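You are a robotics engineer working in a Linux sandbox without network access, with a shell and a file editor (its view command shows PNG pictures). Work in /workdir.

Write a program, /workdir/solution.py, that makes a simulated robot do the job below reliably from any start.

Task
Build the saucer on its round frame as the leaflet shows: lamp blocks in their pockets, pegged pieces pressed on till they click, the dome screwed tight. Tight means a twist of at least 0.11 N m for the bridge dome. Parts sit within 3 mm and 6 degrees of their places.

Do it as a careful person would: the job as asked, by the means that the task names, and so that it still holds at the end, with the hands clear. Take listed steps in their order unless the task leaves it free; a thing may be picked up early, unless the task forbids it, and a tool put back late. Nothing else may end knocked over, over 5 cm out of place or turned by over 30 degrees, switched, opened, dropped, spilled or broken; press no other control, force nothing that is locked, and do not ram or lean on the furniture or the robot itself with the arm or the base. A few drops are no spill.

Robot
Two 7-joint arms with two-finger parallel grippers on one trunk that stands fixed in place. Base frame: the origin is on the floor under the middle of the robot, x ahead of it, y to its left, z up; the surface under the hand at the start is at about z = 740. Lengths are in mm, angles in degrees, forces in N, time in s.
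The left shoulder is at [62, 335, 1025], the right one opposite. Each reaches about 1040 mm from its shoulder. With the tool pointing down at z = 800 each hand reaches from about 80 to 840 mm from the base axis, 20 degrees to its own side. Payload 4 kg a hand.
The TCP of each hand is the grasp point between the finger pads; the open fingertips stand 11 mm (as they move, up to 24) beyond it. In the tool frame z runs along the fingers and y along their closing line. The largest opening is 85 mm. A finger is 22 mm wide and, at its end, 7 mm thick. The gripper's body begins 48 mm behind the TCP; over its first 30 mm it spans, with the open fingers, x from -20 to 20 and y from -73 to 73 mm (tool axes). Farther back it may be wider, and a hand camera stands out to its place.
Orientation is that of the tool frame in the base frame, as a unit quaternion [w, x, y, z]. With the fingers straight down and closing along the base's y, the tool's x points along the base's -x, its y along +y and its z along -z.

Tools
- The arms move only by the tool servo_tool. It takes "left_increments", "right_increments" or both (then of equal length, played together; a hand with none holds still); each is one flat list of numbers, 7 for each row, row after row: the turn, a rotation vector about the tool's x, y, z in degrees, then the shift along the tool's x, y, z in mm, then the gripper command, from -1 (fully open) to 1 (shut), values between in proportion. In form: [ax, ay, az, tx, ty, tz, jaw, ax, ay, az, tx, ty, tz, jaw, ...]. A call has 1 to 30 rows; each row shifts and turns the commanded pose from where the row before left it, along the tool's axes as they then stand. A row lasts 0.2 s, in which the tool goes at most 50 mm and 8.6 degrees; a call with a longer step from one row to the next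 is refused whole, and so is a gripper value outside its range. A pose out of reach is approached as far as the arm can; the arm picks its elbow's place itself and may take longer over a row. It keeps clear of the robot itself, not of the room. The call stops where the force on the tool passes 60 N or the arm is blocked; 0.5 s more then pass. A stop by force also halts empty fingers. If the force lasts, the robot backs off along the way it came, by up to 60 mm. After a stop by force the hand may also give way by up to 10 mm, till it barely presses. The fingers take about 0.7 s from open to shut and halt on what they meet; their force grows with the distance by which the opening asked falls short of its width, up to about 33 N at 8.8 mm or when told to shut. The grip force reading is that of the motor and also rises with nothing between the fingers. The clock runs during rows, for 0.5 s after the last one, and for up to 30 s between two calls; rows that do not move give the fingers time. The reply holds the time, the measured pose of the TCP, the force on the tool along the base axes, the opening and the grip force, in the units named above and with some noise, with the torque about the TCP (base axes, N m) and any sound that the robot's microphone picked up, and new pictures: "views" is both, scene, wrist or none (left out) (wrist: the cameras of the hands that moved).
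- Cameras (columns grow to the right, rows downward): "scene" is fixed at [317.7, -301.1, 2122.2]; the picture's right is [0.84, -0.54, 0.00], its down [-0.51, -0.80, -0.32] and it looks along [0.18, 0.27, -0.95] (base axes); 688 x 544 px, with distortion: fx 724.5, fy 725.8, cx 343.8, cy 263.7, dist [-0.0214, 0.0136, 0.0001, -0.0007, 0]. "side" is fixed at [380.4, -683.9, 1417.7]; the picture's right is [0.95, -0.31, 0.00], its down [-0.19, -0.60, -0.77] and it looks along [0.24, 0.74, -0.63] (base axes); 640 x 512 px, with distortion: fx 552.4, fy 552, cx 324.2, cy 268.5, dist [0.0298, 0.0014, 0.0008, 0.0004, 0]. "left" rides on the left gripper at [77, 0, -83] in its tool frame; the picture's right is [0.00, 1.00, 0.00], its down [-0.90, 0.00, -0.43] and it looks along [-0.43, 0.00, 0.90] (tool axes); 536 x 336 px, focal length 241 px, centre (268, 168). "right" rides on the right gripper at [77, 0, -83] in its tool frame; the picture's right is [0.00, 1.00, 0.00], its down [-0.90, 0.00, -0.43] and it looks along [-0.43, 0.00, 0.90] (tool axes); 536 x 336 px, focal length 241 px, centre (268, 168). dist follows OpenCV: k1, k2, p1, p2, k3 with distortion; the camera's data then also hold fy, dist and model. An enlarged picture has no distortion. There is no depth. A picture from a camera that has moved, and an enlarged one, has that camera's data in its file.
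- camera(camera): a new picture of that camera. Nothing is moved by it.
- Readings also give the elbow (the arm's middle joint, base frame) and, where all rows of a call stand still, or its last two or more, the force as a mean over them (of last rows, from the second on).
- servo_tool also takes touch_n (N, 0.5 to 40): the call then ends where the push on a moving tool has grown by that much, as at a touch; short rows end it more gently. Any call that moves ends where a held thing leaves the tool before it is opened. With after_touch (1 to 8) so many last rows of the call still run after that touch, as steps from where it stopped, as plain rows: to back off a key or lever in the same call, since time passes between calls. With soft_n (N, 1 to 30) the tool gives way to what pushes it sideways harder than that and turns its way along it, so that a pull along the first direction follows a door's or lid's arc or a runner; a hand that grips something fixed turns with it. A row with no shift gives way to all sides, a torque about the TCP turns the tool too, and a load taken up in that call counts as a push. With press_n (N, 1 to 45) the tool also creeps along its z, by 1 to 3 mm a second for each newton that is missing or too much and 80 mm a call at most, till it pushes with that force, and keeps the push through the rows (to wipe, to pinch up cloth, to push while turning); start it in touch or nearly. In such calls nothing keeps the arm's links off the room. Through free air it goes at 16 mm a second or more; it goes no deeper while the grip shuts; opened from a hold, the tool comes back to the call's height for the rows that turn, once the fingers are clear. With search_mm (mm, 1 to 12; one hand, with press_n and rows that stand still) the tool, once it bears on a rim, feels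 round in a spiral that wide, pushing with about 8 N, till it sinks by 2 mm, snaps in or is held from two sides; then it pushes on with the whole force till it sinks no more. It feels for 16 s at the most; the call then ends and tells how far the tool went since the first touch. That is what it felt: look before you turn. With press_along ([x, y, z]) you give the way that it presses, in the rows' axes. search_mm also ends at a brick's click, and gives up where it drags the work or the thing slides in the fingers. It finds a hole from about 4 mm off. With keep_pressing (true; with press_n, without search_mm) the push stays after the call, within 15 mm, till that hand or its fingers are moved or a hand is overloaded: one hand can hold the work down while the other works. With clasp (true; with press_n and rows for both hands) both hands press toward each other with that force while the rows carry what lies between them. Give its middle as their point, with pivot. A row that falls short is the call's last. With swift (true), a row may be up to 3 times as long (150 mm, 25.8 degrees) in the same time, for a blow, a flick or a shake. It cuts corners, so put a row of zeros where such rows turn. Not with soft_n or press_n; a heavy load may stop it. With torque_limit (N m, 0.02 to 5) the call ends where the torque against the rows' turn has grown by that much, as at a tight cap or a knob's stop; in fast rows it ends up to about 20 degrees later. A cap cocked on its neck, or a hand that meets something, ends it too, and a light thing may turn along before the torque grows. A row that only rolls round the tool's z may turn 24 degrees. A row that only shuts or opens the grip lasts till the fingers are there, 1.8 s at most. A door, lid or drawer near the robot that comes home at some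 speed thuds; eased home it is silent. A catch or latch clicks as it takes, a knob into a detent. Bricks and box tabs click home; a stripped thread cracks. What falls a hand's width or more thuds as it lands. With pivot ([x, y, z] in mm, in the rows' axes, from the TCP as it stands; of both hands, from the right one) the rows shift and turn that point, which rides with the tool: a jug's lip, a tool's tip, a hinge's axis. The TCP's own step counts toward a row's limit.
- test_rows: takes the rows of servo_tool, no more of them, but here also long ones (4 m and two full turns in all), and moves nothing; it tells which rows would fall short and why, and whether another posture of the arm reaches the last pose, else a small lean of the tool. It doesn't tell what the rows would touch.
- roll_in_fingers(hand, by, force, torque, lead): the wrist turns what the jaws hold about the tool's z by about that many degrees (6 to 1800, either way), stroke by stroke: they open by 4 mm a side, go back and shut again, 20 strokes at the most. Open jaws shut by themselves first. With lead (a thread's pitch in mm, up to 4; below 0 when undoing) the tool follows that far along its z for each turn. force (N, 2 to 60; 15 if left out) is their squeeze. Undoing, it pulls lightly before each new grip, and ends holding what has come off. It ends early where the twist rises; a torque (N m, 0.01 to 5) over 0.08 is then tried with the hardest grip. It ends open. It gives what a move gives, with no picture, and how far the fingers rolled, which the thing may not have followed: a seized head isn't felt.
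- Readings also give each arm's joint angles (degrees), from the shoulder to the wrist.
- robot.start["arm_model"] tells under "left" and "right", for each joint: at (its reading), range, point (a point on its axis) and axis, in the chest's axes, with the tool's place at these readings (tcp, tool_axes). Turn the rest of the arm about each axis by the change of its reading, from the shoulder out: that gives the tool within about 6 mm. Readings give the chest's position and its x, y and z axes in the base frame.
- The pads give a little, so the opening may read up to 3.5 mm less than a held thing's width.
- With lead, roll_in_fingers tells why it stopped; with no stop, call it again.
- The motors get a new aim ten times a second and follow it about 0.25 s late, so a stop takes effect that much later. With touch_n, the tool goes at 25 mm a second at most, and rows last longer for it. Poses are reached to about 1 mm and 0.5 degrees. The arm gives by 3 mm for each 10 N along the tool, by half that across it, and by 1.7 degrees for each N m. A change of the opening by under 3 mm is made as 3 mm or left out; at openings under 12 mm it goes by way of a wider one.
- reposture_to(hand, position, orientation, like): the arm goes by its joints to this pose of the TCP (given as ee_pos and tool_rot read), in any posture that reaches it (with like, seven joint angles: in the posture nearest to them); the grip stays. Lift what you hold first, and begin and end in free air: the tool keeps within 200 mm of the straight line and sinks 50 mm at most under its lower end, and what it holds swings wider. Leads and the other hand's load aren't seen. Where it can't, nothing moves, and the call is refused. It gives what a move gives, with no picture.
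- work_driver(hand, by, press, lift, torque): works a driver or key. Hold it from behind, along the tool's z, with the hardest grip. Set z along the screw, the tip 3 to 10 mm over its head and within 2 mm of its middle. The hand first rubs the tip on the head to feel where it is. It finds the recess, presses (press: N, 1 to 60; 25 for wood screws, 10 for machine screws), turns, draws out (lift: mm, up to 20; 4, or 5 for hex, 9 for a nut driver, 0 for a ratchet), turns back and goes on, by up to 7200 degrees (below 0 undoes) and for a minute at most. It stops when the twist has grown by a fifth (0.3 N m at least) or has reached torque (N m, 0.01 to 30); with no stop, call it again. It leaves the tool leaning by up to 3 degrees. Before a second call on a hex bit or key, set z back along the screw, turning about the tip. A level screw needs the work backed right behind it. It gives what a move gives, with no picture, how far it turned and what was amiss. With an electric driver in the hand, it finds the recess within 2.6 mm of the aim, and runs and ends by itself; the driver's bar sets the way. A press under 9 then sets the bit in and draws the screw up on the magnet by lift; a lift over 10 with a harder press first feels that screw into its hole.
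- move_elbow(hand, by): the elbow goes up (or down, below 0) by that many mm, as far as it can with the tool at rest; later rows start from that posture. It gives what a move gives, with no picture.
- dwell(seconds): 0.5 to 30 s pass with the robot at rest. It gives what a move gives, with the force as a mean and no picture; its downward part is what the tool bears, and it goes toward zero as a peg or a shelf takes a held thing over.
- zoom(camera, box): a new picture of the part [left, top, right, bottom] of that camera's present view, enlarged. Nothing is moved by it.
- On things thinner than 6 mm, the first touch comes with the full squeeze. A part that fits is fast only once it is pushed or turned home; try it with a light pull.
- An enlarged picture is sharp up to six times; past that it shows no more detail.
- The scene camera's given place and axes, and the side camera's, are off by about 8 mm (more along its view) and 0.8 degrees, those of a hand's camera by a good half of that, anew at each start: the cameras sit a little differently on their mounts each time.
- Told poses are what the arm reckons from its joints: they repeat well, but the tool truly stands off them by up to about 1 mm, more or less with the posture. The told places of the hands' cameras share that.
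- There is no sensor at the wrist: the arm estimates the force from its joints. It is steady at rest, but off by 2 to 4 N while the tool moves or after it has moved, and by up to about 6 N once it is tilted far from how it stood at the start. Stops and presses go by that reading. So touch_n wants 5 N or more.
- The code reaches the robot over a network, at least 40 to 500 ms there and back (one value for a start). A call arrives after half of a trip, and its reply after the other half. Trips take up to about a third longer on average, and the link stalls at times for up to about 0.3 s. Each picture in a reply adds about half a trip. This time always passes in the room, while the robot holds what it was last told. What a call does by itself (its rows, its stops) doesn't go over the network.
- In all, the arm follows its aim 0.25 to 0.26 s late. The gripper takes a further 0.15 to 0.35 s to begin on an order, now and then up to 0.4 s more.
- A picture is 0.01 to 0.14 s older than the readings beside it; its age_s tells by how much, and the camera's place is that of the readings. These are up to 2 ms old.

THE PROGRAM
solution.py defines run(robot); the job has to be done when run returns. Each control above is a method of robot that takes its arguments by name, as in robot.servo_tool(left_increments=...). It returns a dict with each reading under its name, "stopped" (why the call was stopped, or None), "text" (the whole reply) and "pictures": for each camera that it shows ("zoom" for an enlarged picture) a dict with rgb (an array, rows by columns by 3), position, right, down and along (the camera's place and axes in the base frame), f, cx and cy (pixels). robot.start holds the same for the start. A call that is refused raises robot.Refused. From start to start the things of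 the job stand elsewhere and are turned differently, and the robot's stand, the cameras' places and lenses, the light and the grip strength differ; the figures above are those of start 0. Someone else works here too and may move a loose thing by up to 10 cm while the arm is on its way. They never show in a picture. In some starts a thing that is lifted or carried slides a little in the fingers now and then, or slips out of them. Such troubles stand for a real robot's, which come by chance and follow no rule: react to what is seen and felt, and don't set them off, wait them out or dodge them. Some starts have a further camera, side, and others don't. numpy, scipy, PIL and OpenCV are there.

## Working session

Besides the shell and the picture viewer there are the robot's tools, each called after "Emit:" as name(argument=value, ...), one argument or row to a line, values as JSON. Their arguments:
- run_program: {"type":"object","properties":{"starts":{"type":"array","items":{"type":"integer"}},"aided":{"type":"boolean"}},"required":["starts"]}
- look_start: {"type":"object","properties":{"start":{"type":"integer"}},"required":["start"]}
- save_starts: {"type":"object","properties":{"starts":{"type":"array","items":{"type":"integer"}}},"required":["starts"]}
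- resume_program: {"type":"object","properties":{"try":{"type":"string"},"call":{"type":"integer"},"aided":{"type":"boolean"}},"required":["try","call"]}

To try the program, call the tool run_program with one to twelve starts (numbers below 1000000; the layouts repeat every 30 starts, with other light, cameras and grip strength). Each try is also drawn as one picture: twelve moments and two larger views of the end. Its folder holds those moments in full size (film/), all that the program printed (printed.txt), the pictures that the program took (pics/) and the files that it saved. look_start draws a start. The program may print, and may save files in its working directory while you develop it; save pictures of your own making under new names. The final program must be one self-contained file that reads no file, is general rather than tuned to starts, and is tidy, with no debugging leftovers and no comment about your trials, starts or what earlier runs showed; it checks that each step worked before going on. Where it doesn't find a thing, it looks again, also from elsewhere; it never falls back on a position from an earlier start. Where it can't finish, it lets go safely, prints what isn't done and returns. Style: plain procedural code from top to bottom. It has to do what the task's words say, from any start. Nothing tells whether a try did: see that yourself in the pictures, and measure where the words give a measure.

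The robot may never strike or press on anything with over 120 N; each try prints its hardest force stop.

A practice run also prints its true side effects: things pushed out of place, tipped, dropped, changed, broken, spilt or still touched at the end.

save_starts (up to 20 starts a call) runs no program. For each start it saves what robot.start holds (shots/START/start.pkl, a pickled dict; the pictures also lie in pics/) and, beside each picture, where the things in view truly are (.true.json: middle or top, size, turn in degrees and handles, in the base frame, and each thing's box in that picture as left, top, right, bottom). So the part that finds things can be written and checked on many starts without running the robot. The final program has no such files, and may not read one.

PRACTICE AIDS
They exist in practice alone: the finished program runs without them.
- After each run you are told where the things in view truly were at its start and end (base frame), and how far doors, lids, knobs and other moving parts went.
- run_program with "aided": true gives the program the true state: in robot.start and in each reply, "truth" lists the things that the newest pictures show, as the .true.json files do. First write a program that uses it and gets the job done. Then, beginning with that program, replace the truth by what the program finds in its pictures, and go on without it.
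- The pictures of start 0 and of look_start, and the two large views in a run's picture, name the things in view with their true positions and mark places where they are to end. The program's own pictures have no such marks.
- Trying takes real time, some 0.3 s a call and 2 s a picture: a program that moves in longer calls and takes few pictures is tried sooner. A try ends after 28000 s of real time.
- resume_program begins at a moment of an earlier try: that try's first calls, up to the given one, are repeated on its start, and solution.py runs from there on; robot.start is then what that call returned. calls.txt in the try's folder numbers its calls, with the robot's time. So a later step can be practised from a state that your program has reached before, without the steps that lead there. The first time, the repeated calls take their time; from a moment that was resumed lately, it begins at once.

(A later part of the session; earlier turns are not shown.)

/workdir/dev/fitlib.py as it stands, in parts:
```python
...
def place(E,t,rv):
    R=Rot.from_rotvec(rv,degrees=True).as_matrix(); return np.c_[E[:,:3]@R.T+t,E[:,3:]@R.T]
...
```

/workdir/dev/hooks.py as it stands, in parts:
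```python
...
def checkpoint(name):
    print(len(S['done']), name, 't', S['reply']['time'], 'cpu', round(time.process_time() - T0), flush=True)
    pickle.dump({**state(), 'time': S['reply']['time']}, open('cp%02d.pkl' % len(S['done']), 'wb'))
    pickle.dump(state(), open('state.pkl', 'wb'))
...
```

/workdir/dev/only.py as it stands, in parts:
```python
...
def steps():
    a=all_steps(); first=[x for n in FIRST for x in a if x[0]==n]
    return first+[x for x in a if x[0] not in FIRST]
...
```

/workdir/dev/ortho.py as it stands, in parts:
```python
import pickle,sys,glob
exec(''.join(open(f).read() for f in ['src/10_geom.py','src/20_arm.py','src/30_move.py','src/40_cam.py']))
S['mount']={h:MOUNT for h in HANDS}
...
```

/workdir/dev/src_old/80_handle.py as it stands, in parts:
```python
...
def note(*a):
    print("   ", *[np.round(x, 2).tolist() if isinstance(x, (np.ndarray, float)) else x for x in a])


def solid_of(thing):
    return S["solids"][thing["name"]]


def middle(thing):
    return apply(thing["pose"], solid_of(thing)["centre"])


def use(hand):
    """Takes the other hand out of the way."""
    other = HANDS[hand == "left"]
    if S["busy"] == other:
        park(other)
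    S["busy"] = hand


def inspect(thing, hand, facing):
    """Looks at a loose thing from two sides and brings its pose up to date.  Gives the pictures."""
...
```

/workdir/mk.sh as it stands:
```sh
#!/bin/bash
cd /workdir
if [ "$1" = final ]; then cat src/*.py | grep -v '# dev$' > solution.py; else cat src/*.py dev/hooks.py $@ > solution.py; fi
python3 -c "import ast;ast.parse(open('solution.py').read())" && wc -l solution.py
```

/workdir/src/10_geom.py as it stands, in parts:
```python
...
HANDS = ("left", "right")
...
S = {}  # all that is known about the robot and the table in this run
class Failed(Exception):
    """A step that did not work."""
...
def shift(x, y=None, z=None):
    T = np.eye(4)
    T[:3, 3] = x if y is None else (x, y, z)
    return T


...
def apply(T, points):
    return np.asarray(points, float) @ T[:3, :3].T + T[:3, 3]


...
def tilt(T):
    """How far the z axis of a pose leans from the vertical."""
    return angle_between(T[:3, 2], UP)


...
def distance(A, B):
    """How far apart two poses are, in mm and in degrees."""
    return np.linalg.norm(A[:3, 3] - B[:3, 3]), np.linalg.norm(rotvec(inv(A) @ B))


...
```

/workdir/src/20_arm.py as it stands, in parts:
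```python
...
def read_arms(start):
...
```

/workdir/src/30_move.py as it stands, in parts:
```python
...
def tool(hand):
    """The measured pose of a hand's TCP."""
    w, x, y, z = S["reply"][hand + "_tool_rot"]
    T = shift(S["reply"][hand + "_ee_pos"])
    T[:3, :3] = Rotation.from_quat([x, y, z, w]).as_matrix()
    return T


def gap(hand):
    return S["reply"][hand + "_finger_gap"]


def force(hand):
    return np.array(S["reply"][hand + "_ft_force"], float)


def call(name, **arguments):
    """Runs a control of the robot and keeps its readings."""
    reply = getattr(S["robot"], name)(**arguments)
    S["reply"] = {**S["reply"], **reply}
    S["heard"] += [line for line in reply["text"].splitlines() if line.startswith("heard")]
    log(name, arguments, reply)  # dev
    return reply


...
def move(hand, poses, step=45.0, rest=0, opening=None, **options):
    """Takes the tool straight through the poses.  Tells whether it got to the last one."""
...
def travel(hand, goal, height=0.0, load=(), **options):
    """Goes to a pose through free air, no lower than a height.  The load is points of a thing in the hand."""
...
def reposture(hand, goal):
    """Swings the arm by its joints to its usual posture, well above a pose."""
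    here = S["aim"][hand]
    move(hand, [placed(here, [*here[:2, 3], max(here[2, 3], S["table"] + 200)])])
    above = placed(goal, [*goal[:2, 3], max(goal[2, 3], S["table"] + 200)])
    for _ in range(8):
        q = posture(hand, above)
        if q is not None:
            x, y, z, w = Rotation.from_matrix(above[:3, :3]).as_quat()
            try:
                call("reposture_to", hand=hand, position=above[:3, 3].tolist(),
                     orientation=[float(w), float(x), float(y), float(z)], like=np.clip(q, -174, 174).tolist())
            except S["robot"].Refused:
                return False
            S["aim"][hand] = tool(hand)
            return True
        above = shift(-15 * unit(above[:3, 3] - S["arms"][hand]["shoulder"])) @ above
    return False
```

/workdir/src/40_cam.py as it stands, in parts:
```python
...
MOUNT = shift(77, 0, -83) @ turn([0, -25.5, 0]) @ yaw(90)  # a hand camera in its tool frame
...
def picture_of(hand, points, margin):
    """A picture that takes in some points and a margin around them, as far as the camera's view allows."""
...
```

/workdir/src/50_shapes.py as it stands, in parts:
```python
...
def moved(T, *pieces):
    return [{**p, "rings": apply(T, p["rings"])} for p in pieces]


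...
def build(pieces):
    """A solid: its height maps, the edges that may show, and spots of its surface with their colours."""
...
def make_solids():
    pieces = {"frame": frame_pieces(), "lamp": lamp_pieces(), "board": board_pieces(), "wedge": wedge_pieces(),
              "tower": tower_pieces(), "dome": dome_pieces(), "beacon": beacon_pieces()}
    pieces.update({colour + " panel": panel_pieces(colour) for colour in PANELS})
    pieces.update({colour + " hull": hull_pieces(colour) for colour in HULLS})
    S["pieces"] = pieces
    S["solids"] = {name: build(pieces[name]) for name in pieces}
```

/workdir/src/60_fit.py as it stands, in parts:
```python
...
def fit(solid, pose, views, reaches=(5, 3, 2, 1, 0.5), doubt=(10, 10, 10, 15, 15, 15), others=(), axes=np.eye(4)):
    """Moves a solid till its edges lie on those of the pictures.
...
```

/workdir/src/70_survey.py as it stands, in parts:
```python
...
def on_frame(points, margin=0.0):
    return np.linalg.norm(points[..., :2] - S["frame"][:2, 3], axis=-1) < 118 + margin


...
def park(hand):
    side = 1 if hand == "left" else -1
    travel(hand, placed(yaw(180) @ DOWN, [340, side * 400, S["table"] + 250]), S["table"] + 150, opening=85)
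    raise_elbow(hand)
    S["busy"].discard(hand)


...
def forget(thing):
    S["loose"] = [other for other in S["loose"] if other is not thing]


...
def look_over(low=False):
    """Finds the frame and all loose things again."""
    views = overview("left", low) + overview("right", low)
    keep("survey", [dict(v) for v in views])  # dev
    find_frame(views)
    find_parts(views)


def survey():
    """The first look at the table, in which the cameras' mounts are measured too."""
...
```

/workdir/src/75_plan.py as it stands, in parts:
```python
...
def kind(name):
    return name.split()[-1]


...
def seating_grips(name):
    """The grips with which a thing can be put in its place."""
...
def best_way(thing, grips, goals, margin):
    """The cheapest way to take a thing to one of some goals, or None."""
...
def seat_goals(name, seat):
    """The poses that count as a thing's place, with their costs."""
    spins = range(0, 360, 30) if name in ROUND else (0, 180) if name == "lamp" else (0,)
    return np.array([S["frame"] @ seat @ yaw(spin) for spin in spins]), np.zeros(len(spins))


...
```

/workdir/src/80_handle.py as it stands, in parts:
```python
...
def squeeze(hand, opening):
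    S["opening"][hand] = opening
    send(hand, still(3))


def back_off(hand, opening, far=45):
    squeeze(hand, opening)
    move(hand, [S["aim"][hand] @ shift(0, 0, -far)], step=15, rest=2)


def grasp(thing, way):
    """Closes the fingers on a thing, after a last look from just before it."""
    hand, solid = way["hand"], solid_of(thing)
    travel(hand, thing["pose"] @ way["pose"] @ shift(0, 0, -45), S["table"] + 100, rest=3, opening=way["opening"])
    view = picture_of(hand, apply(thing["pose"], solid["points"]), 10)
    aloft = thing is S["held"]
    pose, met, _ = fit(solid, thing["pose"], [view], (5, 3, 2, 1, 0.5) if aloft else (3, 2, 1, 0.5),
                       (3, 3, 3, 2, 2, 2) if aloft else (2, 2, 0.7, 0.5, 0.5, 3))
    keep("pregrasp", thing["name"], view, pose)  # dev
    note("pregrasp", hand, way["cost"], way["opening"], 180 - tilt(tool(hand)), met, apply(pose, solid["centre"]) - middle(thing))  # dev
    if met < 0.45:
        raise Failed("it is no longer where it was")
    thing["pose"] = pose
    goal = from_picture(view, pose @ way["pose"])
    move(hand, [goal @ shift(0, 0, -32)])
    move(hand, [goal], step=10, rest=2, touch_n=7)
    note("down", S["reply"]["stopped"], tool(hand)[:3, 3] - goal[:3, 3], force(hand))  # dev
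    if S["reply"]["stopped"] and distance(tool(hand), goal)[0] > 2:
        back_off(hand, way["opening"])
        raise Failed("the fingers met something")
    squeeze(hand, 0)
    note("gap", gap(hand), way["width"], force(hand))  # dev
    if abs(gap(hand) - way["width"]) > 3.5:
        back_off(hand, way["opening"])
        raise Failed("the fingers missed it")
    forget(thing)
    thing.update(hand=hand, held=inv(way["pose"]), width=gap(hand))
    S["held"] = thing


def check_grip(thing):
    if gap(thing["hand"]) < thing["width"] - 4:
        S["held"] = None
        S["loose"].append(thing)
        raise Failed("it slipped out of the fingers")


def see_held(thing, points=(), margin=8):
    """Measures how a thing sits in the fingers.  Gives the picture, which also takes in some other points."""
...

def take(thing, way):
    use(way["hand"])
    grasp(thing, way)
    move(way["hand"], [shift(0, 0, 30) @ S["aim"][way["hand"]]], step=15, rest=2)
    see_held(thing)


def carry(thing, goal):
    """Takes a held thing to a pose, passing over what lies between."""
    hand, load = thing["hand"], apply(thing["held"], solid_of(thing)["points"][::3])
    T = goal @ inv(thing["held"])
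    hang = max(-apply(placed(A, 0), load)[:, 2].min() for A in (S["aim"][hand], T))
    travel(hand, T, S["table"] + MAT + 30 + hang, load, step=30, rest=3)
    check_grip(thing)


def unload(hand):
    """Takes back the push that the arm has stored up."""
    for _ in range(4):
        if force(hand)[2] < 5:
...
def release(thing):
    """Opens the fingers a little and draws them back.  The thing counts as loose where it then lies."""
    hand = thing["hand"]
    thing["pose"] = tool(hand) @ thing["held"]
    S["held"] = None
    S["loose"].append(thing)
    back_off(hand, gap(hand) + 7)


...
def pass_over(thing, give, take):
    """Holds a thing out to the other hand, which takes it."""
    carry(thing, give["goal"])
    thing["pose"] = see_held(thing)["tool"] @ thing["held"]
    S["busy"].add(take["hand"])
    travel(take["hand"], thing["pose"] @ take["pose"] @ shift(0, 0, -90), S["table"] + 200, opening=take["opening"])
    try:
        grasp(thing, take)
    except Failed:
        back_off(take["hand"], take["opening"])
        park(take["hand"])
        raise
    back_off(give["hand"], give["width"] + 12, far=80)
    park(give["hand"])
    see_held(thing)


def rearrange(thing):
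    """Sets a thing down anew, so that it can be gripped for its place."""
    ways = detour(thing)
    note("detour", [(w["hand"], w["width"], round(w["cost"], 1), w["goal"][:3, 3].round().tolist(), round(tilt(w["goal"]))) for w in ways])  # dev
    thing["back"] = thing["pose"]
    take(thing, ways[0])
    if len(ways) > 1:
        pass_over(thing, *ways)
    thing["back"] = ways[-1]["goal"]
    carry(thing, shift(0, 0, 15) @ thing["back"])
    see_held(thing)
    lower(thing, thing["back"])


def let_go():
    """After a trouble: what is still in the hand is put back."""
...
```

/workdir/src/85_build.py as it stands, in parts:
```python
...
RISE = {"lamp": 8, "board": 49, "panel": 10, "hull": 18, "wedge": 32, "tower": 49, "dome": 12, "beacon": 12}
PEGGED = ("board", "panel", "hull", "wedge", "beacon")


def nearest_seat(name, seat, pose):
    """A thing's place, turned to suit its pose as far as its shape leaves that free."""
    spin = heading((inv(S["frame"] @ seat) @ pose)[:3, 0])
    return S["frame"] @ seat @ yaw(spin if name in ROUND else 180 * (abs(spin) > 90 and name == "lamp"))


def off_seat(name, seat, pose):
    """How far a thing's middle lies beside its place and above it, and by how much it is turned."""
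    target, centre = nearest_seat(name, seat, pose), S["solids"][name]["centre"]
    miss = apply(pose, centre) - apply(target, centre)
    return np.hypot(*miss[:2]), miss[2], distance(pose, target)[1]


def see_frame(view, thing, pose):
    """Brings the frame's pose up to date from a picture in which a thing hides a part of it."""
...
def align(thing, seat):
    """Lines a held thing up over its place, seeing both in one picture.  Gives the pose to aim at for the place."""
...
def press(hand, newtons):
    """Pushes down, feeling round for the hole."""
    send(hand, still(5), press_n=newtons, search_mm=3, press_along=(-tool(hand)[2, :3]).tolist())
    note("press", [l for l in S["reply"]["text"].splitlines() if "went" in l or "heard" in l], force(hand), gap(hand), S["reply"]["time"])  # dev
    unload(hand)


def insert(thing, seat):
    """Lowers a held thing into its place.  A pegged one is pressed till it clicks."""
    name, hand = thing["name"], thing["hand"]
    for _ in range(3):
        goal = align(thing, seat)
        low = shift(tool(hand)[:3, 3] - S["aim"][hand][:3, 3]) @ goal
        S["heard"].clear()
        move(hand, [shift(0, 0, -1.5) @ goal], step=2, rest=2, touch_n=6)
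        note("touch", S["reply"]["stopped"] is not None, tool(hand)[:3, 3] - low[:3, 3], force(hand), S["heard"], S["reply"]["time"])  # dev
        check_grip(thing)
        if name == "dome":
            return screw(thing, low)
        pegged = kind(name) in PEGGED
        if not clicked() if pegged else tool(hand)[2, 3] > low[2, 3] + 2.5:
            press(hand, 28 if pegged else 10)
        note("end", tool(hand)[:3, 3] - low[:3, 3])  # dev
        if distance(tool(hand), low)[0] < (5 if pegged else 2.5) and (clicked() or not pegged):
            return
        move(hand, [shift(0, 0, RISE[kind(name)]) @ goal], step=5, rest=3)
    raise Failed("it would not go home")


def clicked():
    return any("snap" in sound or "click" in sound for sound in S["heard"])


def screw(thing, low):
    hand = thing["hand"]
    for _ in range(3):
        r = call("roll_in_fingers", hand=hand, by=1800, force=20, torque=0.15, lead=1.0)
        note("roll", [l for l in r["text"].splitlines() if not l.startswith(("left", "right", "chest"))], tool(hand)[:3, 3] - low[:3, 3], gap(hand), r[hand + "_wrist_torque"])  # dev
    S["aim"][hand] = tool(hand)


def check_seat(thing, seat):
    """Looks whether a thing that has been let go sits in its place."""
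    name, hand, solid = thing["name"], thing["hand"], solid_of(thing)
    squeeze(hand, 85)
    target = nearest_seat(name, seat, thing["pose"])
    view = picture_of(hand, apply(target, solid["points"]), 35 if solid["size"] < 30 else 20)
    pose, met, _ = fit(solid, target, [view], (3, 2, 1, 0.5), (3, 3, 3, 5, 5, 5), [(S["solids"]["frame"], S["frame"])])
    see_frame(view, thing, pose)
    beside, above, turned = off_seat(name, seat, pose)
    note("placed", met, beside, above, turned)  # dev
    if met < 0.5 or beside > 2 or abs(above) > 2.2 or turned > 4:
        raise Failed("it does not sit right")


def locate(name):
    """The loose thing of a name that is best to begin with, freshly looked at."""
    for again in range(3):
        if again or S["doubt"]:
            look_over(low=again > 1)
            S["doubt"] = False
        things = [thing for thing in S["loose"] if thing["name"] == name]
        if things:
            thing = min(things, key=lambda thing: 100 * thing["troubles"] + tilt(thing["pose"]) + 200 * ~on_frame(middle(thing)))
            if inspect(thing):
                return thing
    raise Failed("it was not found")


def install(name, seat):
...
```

```bash
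cd /workdir; for r in runs/017*; do echo $r; grep -A60 "^1 dome" $r/printed.txt | cut -c1-330; done
```

```text
runs/017_start0
1 dome t 216.5 cpu 27
    inspect dome right 0.83 [0.83, 0.81, 0.81, 0.79, 0.71, 0.66, 0.59, 0.56] [770.58, -270.85, 755.79] 1.75
    detour [('right', 32, 0, [528.0, -50.0, 750.0], 0)]
    pregrasp right 0 41 0.16 0.9 [0.24, 0.05, 0.36]
    down None [-0.18, -1.26, -2.77] [-0.6, -0.2, 1.5]
    gap 31.9 32 [-0.8, -0.1, 1.1]
    held 31.9 0.85 [-0.19, 0.11, -0.37] [0.08, -0.64, -0.0]
    held 31.9 0.85 [0.06, 0.02, -0.09] [-0.03, -0.11, -0.01]
    lowered None [0.13, 0.61, 1.06] [0.5, -0.1, 4.2] 0.75 0.0
    inspect dome right 0.85 [0.85, 0.85, 0.81, 0.81, 0.8, 0.78, 0.61, 0.57] [528.36, -48.49, 755.9] 1.68
    pregrasp left 0 48 0.26 0.19 [-0.16, 0.36, 0.02]
dome: it is no longer where it was
    inspect dome left 0.14 [] [528.61, -49.85, 755.74] 1.22
    frame 0.71 [670.82, 60.73, 750.43] -0.15
    found yellow panel 0.89 [540.04, 412.93, 758.42] 1.49
    found blue panel 0.86 [796.55, 468.18, 750.6] 8.38
    found red panel 0.9 [638.25, 272.99, 757.51] 1.16
    found orange panel 0.87 [735.47, 272.79, 760.57] 1.27
    found green panel 0.88 [648.07, 477.21, 757.53] 0.68
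    found teal hull 0.86 [640.8, -154.41, 762.65] 0.68
    found purple hull 0.9 [771.68, -178.83, 763.37] 1.15
    found black panel 0.95 [501.69, 270.0, 758.86] 3.69
    found white hull 0.83 [540.49, -154.82, 763.16] 1.07
    found board 0.89 [612.77, -289.51, 759.33] 0.27
    found dome 0.73 [546.25, -73.16, 757.57] 2.39
    found beacon 0.85 [792.83, -87.0, 757.41] 2.59
    found wedge 0.87 [530.9, -316.27, 771.75] 12.19
    inspect lamp left 0.84 [0.84, 0.84, 0.69, 0.53, 0.51, 0.48, 0.47, 0.38] [470.13, 439.47, 745.58] 86.21
    found lamp 0.94 [470.12, 439.47, 745.59] 90.0
    reposture_to left
    inspect lamp left 0.91 [0.91, 0.91, 0.67, 0.62, 0.51, 0.47, 0.47, 0.47] [518.06, 159.97, 756.85] 0.38
    found lamp 0.85 [518.06, 159.97, 756.86] 0.0
    inspect lamp left 0.85 [0.85, 0.84, 0.68, 0.62, 0.47, 0.47, 0.45, 0.42] [459.79, 154.75, 745.03] 85.44
    found lamp 0.83 [459.78, 154.75, 745.03] 90.0
    inspect lamp left 0.89 [0.89, 0.88, 0.66, 0.56, 0.53, 0.51, 0.48, 0.43] [499.12, 73.66, 756.87] 0.31
    found lamp 0.79 [499.12, 73.66, 756.88] 0.0
    inspect lamp left 0.9 [0.9, 0.9, 0.68, 0.54, 0.54, 0.53, 0.45, 0.43] [484.16, -8.09, 757.19] 0.2
    found lamp 0.69 [484.17, -8.11, 757.19] 0.37
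    inspect lamp left 0.79 [0.79, 0.79, 0.66, 0.52, 0.46, 0.43, 0.43, 0.41] [466.84, -69.06, 744.86] 95.53
    found lamp 0.69 [466.84, -69.06, 744.86] 95.54
    inspect dome left 0.86 [0.86, 0.86, 0.81, 0.79, 0.73, 0.71, 0.59, 0.59] [548.35, -72.61, 757.24] 0.65
    pregrasp left 0 48 0.26 0.9 [-0.59, -0.09, 0.35]
    down None [-1.05, 0.32, -0.82] [0.4, -0.4, -1.9]
    gap 31.9 32 [0.0, -1.2, -2.3]
    held 31.9 0.76 [0.0, 0.16, -0.14] [-0.15, -0.35, -0.0]
    held 31.9 0.79 [-0.0, 0.04, 0.05] [-0.04, -0.17, 0.0]
    frame 0.77 [0.17, -0.32, 0.76] -0.19
    align 2.19 23.46 0.32
    held 31.9 0.78 [-0.01, -0.01, 0.11] [0.09, 0.12, 0.0]
    frame 0.76 [0.17, 0.22, 0.01] -0.16
    align 0.46 11.52 0.23
    touch True [-0.14, 0.06, 4.83] [1.8, -1.5, 1.2] [] 397.2
    dome 0.56 (np.float64(1.6972586417552649), np.float64(6.01433217272313), np.float64(0.19300766738805628))
    roll {'by': 320, 'force': 20, 'torque': 0.15, 'lead': 1.0} ['time: 430.2', 'fingers rolled: 320.0', 'strokes: 4'] [-0.24, 0.66, 3.73] 47.5 [1.8, 1.1, 0.6] [-0.01, 0.24, 0.1]
    dome 0.4 (np.float64(1.649831250905669), np.float64(5.709365562084145), np.float64(0.22394297803461))
    roll {'by': 320, 'force': 20, 'torque': 0.15, 'lead': 1.0} ['time: 453.6', 'fingers rolled: 320.0', 'strokes: 3'] [-0.04, 1.06, 2.93] 47.5 [2.1, -1.7, -1.1] [0.35, 0.34, 0.09]
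    dome 0.5 (np.float64(1.6384424991445303), np.float64(4.8906764203051125), np.float64(0.32174305241802137))
    roll {'by': 320, 'force': 20, 'torque': 0.15, 'lead': 1.0} ['time: 486.0', 'fingers rolled: 320.0', 'strokes: 3'] [-0.44, 0.96, 2.03] 47.1 [1.1, -1.5, -1.5] [0.26, 0.16, 0.08]
    dome 0.65 (np.float64(1.6505064653953057), np.float64(3.925362467102559), np.float64(0.2564760007959482))
    roll {'by': 320, 'force': 20, 'torque': 0.15, 'lead': 1.0} ['time: 518.5', 'fingers rolled: 320.0', 'strokes: 3'] [-0.44, 0.76, 1.03] 47.1 [2.1, -0.7, -2.2] [0.08, 0.27, 0.08]
    dome 0.58 (np.float64(1.5795184949935825), np.float64(3.38458733391667), np.float64(0.29018642909798187))
runs/017_start4
1 dome t 223.2 cpu 27
    inspect dome right 0.78 [0.78, 0.64, 0.62, 0.62, 0.58, 0.58, 0.57, 0.57] [757.0, -320.78, 752.12] 28.82
    detour [('right', 32, 39.0, [508.0, -108.0, 749.0], 0)]
    pregrasp right 39.0 41 1.27 0.89 [0.17, -0.11, 0.12]
    down None [-0.26, -0.01, -0.44] [-0.4, 0.8, -0.1]
    gap 31.3 32 [0.1, 0.6, 0.2]
    held 31.3 0.88 [0.07, -0.18, -0.03] [0.02, 0.05, 0.01]
    held 31.3 0.9 [-0.07, -0.01, 0.08] [0.02, 0.15, 0.01]
    lowered stopped in row 6 (right hand): the force on the tool changed by as much as was asked; the commanded pose now lies on the row's line, as far along as the tool got [0.79, 0.26, 2.65] [-1.4, 0.1, -0.1] 29.8 0.0
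    inspect dome right 0.88 [0.88, 0.88, 0.87, 0.8, 0.8, 0.79, 0.58, 0.57] [509.38, -106.89, 755.6] 0.08
    pregrasp right 0 48 0.23 0.91 [0.18, -0.72, 0.06]
    down None [0.03, -0.49, -0.35] [-1.1, 1.4, -0.3]
    gap 31.9 32 [-1.4, 1.3, -0.2]
    held 31.9 0.83 [-0.09, -0.18, -0.04] [0.15, -0.14, 0.0]
    held 31.9 0.8 [-0.05, 0.08, -0.04] [-0.11, -0.38, -0.0]
    frame 0.83 [0.24, -0.32, 0.11] 0.02
    align 0.67 23.04 0.48
    held 31.9 0.83 [-0.03, -0.02, 0.09] [-0.01, 0.09, 0.0]
    frame 0.82 [-0.04, 0.14, 0.07] 0.04
    align 0.36 11.93 0.2
    touch True [-0.11, 0.16, 5.03] [0.0, 0.2, -0.7] [] 274.3
    dome 0.8 (np.float64(0.863543301366532), np.float64(5.342644154100299), np.float64(0.33114394338235353))
    roll {'by': 320, 'force': 20, 'torque': 0.15, 'lead': 1.0} ['time: 305.7', 'fingers rolled: 320.0', 'strokes: 3'] [-0.41, 0.86, 3.93] 48.1 [-1.9, -0.5, 0.0] [-0.01, -0.27, -0.02]
    dome 0.53 (np.float64(0.8613633648625542), np.float64(4.473258765851597), np.float64(0.3540775336444312))
    roll {'by': 320, 'force': 20, 'torque': 0.15, 'lead': 1.0} ['time: 337.9', 'fingers rolled: 320.0', 'strokes: 4'] [-0.11, 0.96, 3.03] 48.1 [-2.4, 0.4, -0.7] [-0.11, -0.38, -0.06]
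    dome 0.56 (np.float64(0.8225676130059573), np.float64(3.2620103262913744), np.float64(0.3495934887559995))
    roll {'by': 320, 'force': 20, 'torque': 0.15, 'lead': 1.0} ['time: 361.1', 'fingers rolled: 320.0', 'strokes: 3'] [-0.51, 0.76, 2.13] 48.1 [-1.7, -0.1, -0.1] [-0.01, -0.24, 0.08]
    dome 0.68 (np.float64(0.7644754816137328), np.float64(2.4954126564800845), np.float64(0.2862463018103741))
    roll {'by': 320, 'force': 20, 'torque': 0.15, 'lead': 1.0} ['time: 393.8', 'fingers rolled: 320.0', 'strokes: 3'] [-0.41, 1.06, 2.03] 48.1 [-1.8, -0.8, -0.8] [0.06, -0.28, -0.06]
    dome 0.77 (np.float64(0.7156176864865909), np.float64(1.7778497999839828), np.float64(0.24376131309335058))
    !! stopped roll_in_fingers the twist at the wrist rose to the torque asked for
    roll {'by': 320, 'force': 20, 'torque': 0.15, 'lead': 1.0} ['time: 420.7', 'fingers rolled: 156.0', 'strokes: 3', 'stopped: the twist at the wrist rose to the torque asked for'] [-0.31, 0.86, 1.73] 47.6 [-2.0, -0.1, -0.8] [-0.11, -0.42, 0.03]
    dome 0.61 (np.float64(0.6804730783557561), np.float64(0.6280078324931537), np.float64(0.23371905147574124))
    !! stopped roll_in_fingers the twist at the wrist rose to the torque asked for
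    roll {'by': 90, 'force': 20, 'torque': 0.15, 'lead': 1.0} ['time: 452.4', 'fingers rolled: 1.0', 'strokes: 2', 'stopped: the twist at the wrist rose to the torque asked for'] [-0.31, 1.06, 2.23] 47.6 [-2.1, -0.3, -0.3] [0.03, -0.24, 0.09]
    dome 0.85 (np.float64(0.5856813401585174), np.float64(1.4119313439761072), np.float64(0.32244246535695414))
    !! stopped roll_in_fingers the twist at the wrist rose to the torque asked for
    roll {'by': 90, 'force': 20, 'torque': 0.2, 'lead': 1.0} ['time: 464.7', 'fingers rolled: 2.0', 'strokes: 2', 'stopped: the twist at the wrist rose to the torque asked for'] [-0.31, 0.86, 2.43] 47.6 [-2.3, 0.8, -1.1] [-0.13, -0.33, -0.02]
    dome 0.86 (np.float64(0.5537095590416001), np.float64(1.5029552851407288), np.float64(0.3017543210184333))
    !! stopped roll_in_fingers the twist at the wrist rose to the torque asked for
    roll {'by': 90, 'force': 20, 'torque': 0.25, 'lead': 1.0} ['time: 477.3', 'fingers rolled: 2.0', 'strokes: 2', 'stopped: the twist at the wrist rose to the torque asked for'] [-0.21, 1.16, 2.83] 47.3 [-2.3, 0.0, -0.9] [-0.06, -0.35, -0.06]
    dome 0.83 (np.float64(0.5206660667242473), np.float64(1.4183307974317358), np.float64(0.3054548198029453))
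    !! stopped roll_in_fingers the twist at the wrist rose to the torque asked for
    roll {'by': 90, 'force': 20, 'torque': 0.3, 'lead': 1.0} ['time: 489.2', 'fingers rolled: 1.0', 'strokes: 2', 'stopped: the twist at the wrist rose to the torque asked for'] [-0.21, 1.16, 3.33] 47.3 [-2.9, -0.5, -1.1] [-0.02, -0.54, -0.26]
    dome 0.82 (np.float64(0.4962415758452247), np.float64(0.956687520695823), np.float64(0.3252687973097439))
    !! stopped roll_in_fingers the twist at the wrist rose to the torque asked for
    roll {'by': 90, 'force': 20, 'torque': 0.4, 'lead': 1.0} ['time: 502.0', 'fingers rolled: 2.0', 'strokes: 2', 'stopped: the twist at the wrist rose to the torque asked for'] [0.09, 1.76, 3.83] 46.4 [-1.5, -1.0, -0.4] [0.1, -0.28, -0.1]
    dome 0.79 (np.float64(0.47040534565294845), np.float64(1.079434118377094), np.float64(0.38767424796506056))
    !! stopped roll_in_fingers the twist at the wrist rose to the torque asked for
    roll {'by': 90, 'force': 20, 'torque': 0.5, 'lead': 1.0} ['time: 521.8', 'fingers rolled: 22.0', 'strokes: 2', 'stopped: the twist at the wrist rose to the torque asked for'] [0.69, 2.06, 4.63] 47.3 [-2.9, 0.1, -0.7] [-0.04, -0.46, -0.1]
    dome 0.9 (np.float64(0.41929411761915614), np.float64(0.9143426846768534), np.float64(0.2746381048427405))
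    !! stopped roll_in_fingers the grip shut on nothing
    roll {'by': 90, 'force': 20, 'torque': 0.7, 'lead': 1.0} ['time: 547.3', 'fingers rolled: 60.0', 'strokes: 1', 'stopped: the grip shut on nothing'] [-0.11, -0.34, 16.03] 0.0 [-1.7, 1.0, -0.3] [-0.27, -0.34, -0.11]
    dome 0.52 (np.float64(0.42075247241562386), np.float64(1.2726225033630953), np.float64(0.27519632421458756))
    !! stopped roll_in_fingers the jaws are shut, and hold nothing
    roll {'by': 90, 'force': 20, 'torque': 1.0, 'lead': 1.0} ['time: 549.6', 'fingers rolled: 0.0', 'strokes: 0', 'stopped: the jaws are shut, and hold nothing'] [0.09, -0.34, 16.03] 0.0 [-1.6, 1.0, -0.9] [-0.25, -0.34, -0.12]
    dome 0.51 (np.float64(0.4380632314436859), np.float64(1.9967143590595242), np.float64(0.25014187140998717))
    frame 0.82 [0.65, 0.55, 0.19] -0.43
    placed 0.94 0.2 0.64 0.52
done ['tower', 'dome']
```

```bash
cd /workdir && python3 - <<'E'
p='src/30_move.py'; s=open(p).read()
s=s.replace('''    reply = getattr(S["robot"], name)(**arguments)
''','''    try:
        reply = getattr(S["robot"], name)(**arguments)
    except S["robot"].Refused as refusal:
        raise Failed(f"{name} was refused: {refusal}")
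''')
s=s.replace('''            except S["robot"].Refused:
                return False''','''            except Failed:
                return False''')
open(p,'w').write(s)

p='src/80_handle.py'; s=open(p).read()
s=s.replace('''    hand, solid = way["hand"], solid_of(thing)
    travel(hand, thing["pose"] @ way["pose"] @ shift(0, 0, -45)''','''    hand, solid = way["hand"], solid_of(thing)
    travel(hand, thing["pose"] @ way["pose"] @ shift(0, 0, -45)''')
a=s.index('def take(thing'); b=s.index('def carry(')
s=s[:a]+'''def take(thing, way):
    thing["back"] = thing["pose"]
    use(way["hand"])
    grasp(thing, way)


def lift(thing):
    """Raises a gripped thing.  One that turns out to be fast on the frame is left there."""
    hand, low = thing["hand"], S["aim"][thing["hand"]]
    gently = {"step": 3, "touch_n": 7} if on_frame(middle(thing)) else {"step": 15}
    if not move(hand, [shift(0, 0, 30) @ low], rest=2, **gently) and "force" in (S["reply"]["stopped"] or ""):
        move(hand, [low], step=3, rest=2)
        release(thing)
        S["fast"] = on_frame(middle(thing))
        raise Failed("it can't be lifted")
    see_held(thing)


'''+s[b:]
s=s.replace('''    thing["back"] = thing["pose"]
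    take(thing, ways[0])
''','''    take(thing, ways[0])
    lift(thing)
''')
s=s.replace('''    back_off(hand, gap(hand) + 7)
''','''    back_off(hand, max(gap(hand), thing["width"] + 7))
''')
open(p,'w').write(s)

p='src/85_build.py'; s=open(p).read()
a=s.index('def insert(')
s=s[:a]+'''def clicked():
    return any("snap" in sound or "click" in sound for sound in S["heard"])


def roll(hand, degrees):
    """Turns the dome in the fingers until something stops it.  Tells what did."""
    for _ in range(4):
        reply = call("roll_in_fingers", hand=hand, by=degrees, force=20, torque=TWIST, lead=float(np.sign(degrees)))
        S["aim"][hand], S["opening"][hand] = tool(hand), gap(hand)
        note("roll", [l for l in reply["text"].splitlines() if not l.startswith(("left", "right", "chest"))], tool(hand)[:3, 3], gap(hand))  # dev
        if reply["stopped"]:
            return reply["stopped"]
    return ""


def screw(thing):
    """Screws the dome down.  The fingers end open."""
    S["fast"] = "twist" in roll(thing["hand"], 1800)
    if not S["fast"]:
        release(thing)
        raise Failed("it did not get tight")


def unscrew(thing):
    roll(thing["hand"], -1800)
    squeeze(thing["hand"], 0)
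    S["fast"] = False


def insert(thing, seat):
    """Lowers a held thing into its place.  A pegged one is pressed till it clicks, the dome is screwed on."""
    name, hand = thing["name"], thing["hand"]
    for _ in range(3):
        goal = align(thing, seat)
        low = shift(tool(hand)[:3, 3] - S["aim"][hand][:3, 3]) @ goal
        S["heard"].clear()
        move(hand, [shift(0, 0, -1.5) @ goal], step=2, rest=2, touch_n=6)
        note("touch", S["reply"]["stopped"] is not None, tool(hand)[:3, 3] - low[:3, 3], force(hand), S["heard"], S["reply"]["time"])  # dev
        check_grip(thing)
        above, pegged = tool(hand)[2, 3] - low[2, 3], kind(name) in PEGGED
        if not clicked() if pegged else above > (6.5 if name == "dome" else 2.5):
            press(hand, 28 if pegged else 10)
        note("end", tool(hand)[:3, 3] - low[:3, 3])  # dev
        miss = distance(tool(hand), low)[0]
        if name == "dome" and miss < 7:
            return screw(thing)
        S["fast"] = pegged and clicked() and miss < 6
        if S["fast"] or not pegged and miss < 2.5:
            return
        thing["pose"] = tool(hand) @ thing["held"]
        lift(thing)
        move(hand, [shift(0, 0, RISE[kind(name)]) @ goal], step=8, rest=3)
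    raise Failed("it would not go home")


def sits(name, seat, pose):
    beside, above, turned = off_seat(name, seat, pose)
    note("sits", beside, above, turned)  # dev
    return beside < 2 and abs(above) < 2.2 and turned < 4


def check_seat(thing, seat):
    """Looks whether a thing that has been let go sits in its place."""
    name, hand, solid = thing["name"], thing["hand"], solid_of(thing)
    squeeze(hand, 85)
    target = nearest_seat(name, seat, thing["pose"])
    view = picture_of(hand, apply(target, solid["points"]), 35 if solid["size"] < 30 else 20)
    pose, met, _ = fit(solid, target, [view], (3, 2, 1, 0.5), (3, 3, 3, 5, 5, 5), [(S["solids"]["frame"], S["frame"])])
    see_frame(view, thing, pose)
    note("placed", met)  # dev
    if met < 0.5 or not sits(name, seat, pose):
        raise Failed("it does not sit right")


def locate(name):
    """The loose thing of a name that is best to begin with, freshly looked at."""
    for again in range(3):
        if again or S["doubt"]:
            look_over(low=again > 1)
            S["doubt"] = False
        things = [thing for thing in S["loose"] if thing["name"] == name]
        if things:
            thing = min(things, key=lambda thing: 100 * thing["troubles"] + tilt(thing["pose"]) + 200 * ~on_frame(middle(thing)))
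            if inspect(thing):
                return thing
    raise Failed("it was not found")


def advance(thing, seat):
    """Brings a thing into its place, or at least into a better lie.  Tells whether it is in place."""
    name = thing["name"]
    if sits(name, seat, thing["pose"]) and (S["fast"] or name in ("lamp", "tower")):
        return True
    way = best_way(thing, seating_grips(name), seat_goals(name, seat), 0.7)
    if not way:
        rearrange(thing)
        return False
    take(thing, way)
    if S["fast"] and name == "dome":
        unscrew(thing)
    if S["fast"]:
        press(way["hand"], 30)
    else:
        lift(thing)
        carry(thing, shift(0, 0, RISE[kind(name)] + 12) @ way["goal"])
        insert(thing, seat)
    release(thing)
    check_seat(thing, seat)
    return True


def install(name, seat):
    """One step of the leaflet.  Tells whether it was done."""
    S["fast"] = False
    for _ in range(10):
        thing = None
        try:
            thing = locate(name)
            if advance(thing, seat):
                forget(thing)
                S["done"].append((name, seat))
                S["pieces"]["frame"] += moved(seat, *S["pieces"][name])
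                S["solids"]["frame"] = build(S["pieces"]["frame"])
                return True
        except Failed as trouble:
            print(f"{name}: {trouble}")
            let_go()
            if thing:
                thing["troubles"] += 1
                S["doubt"] |= thing["troubles"] > 1
    return False


def begin(robot):
    S.clear()
    S.update(robot=robot, reply=dict(robot.start), table=740.0, leaflet=np.zeros((0, 3)), loose=[], done=[], heard=[],
             held=None, doubt=False, busy=set(HANDS), opening=dict.fromkeys(HANDS, 85), mount=dict.fromkeys(HANDS, MOUNT))
    S["aim"] = {hand: tool(hand) for hand in HANDS}
    read_arms(robot.start)
    make_solids()


def run(robot):
    begin(robot)
    try:
        survey()
        for name, seat in steps():
            checkpoint(name)  # dev
            if not install(name, seat):
                break
    except Failed as trouble:
        print(trouble)
    for hand in sorted(S["busy"]):
        try:
            park(hand)
        except Failed as trouble:
            print(trouble)
    left = [name for name, _ in steps()[len(S["done"]):]]
    print("Not done: " + ", ".join(left) if left else "The saucer is built.")
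'''
s=s.replace('''PEGGED = ("board", "panel", "hull", "wedge", "beacon")
''','''PEGGED = ("board", "panel", "hull", "wedge", "beacon")
TWIST = 0.22  # N m, twice what counts as tight, since the arm only estimates it
''')
open(p,'w').write(s)
E
./mk.sh; ls -l --time-style=full-iso runs/017_start*/{calls.txt,debug.pkl,cp00.pkl}
```

```text
2007 solution.py
-rw-r--r-- 1 agent agent     4518 1970-01-01 00:00:00.000000000 +0000 runs/017_start0/calls.txt
-rw-r--r-- 1 agent agent    55515 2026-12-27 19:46:21.988032538 +0000 runs/017_start0/cp00.pkl
-rw-r--r-- 1 agent agent 57448788 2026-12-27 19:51:43.985939579 +0000 runs/017_start0/debug.pkl
-rw-r--r-- 1 agent agent     3457 1970-01-01 00:00:00.000000000 +0000 runs/017_start4/calls.txt
-rw-r--r-- 1 agent agent    55515 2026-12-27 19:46:28.126201619 +0000 runs/017_start4/cp00.pkl
-rw-r--r-- 1 agent agent 42806145 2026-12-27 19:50:55.197937521 +0000 runs/017_start4/debug.pkl
```

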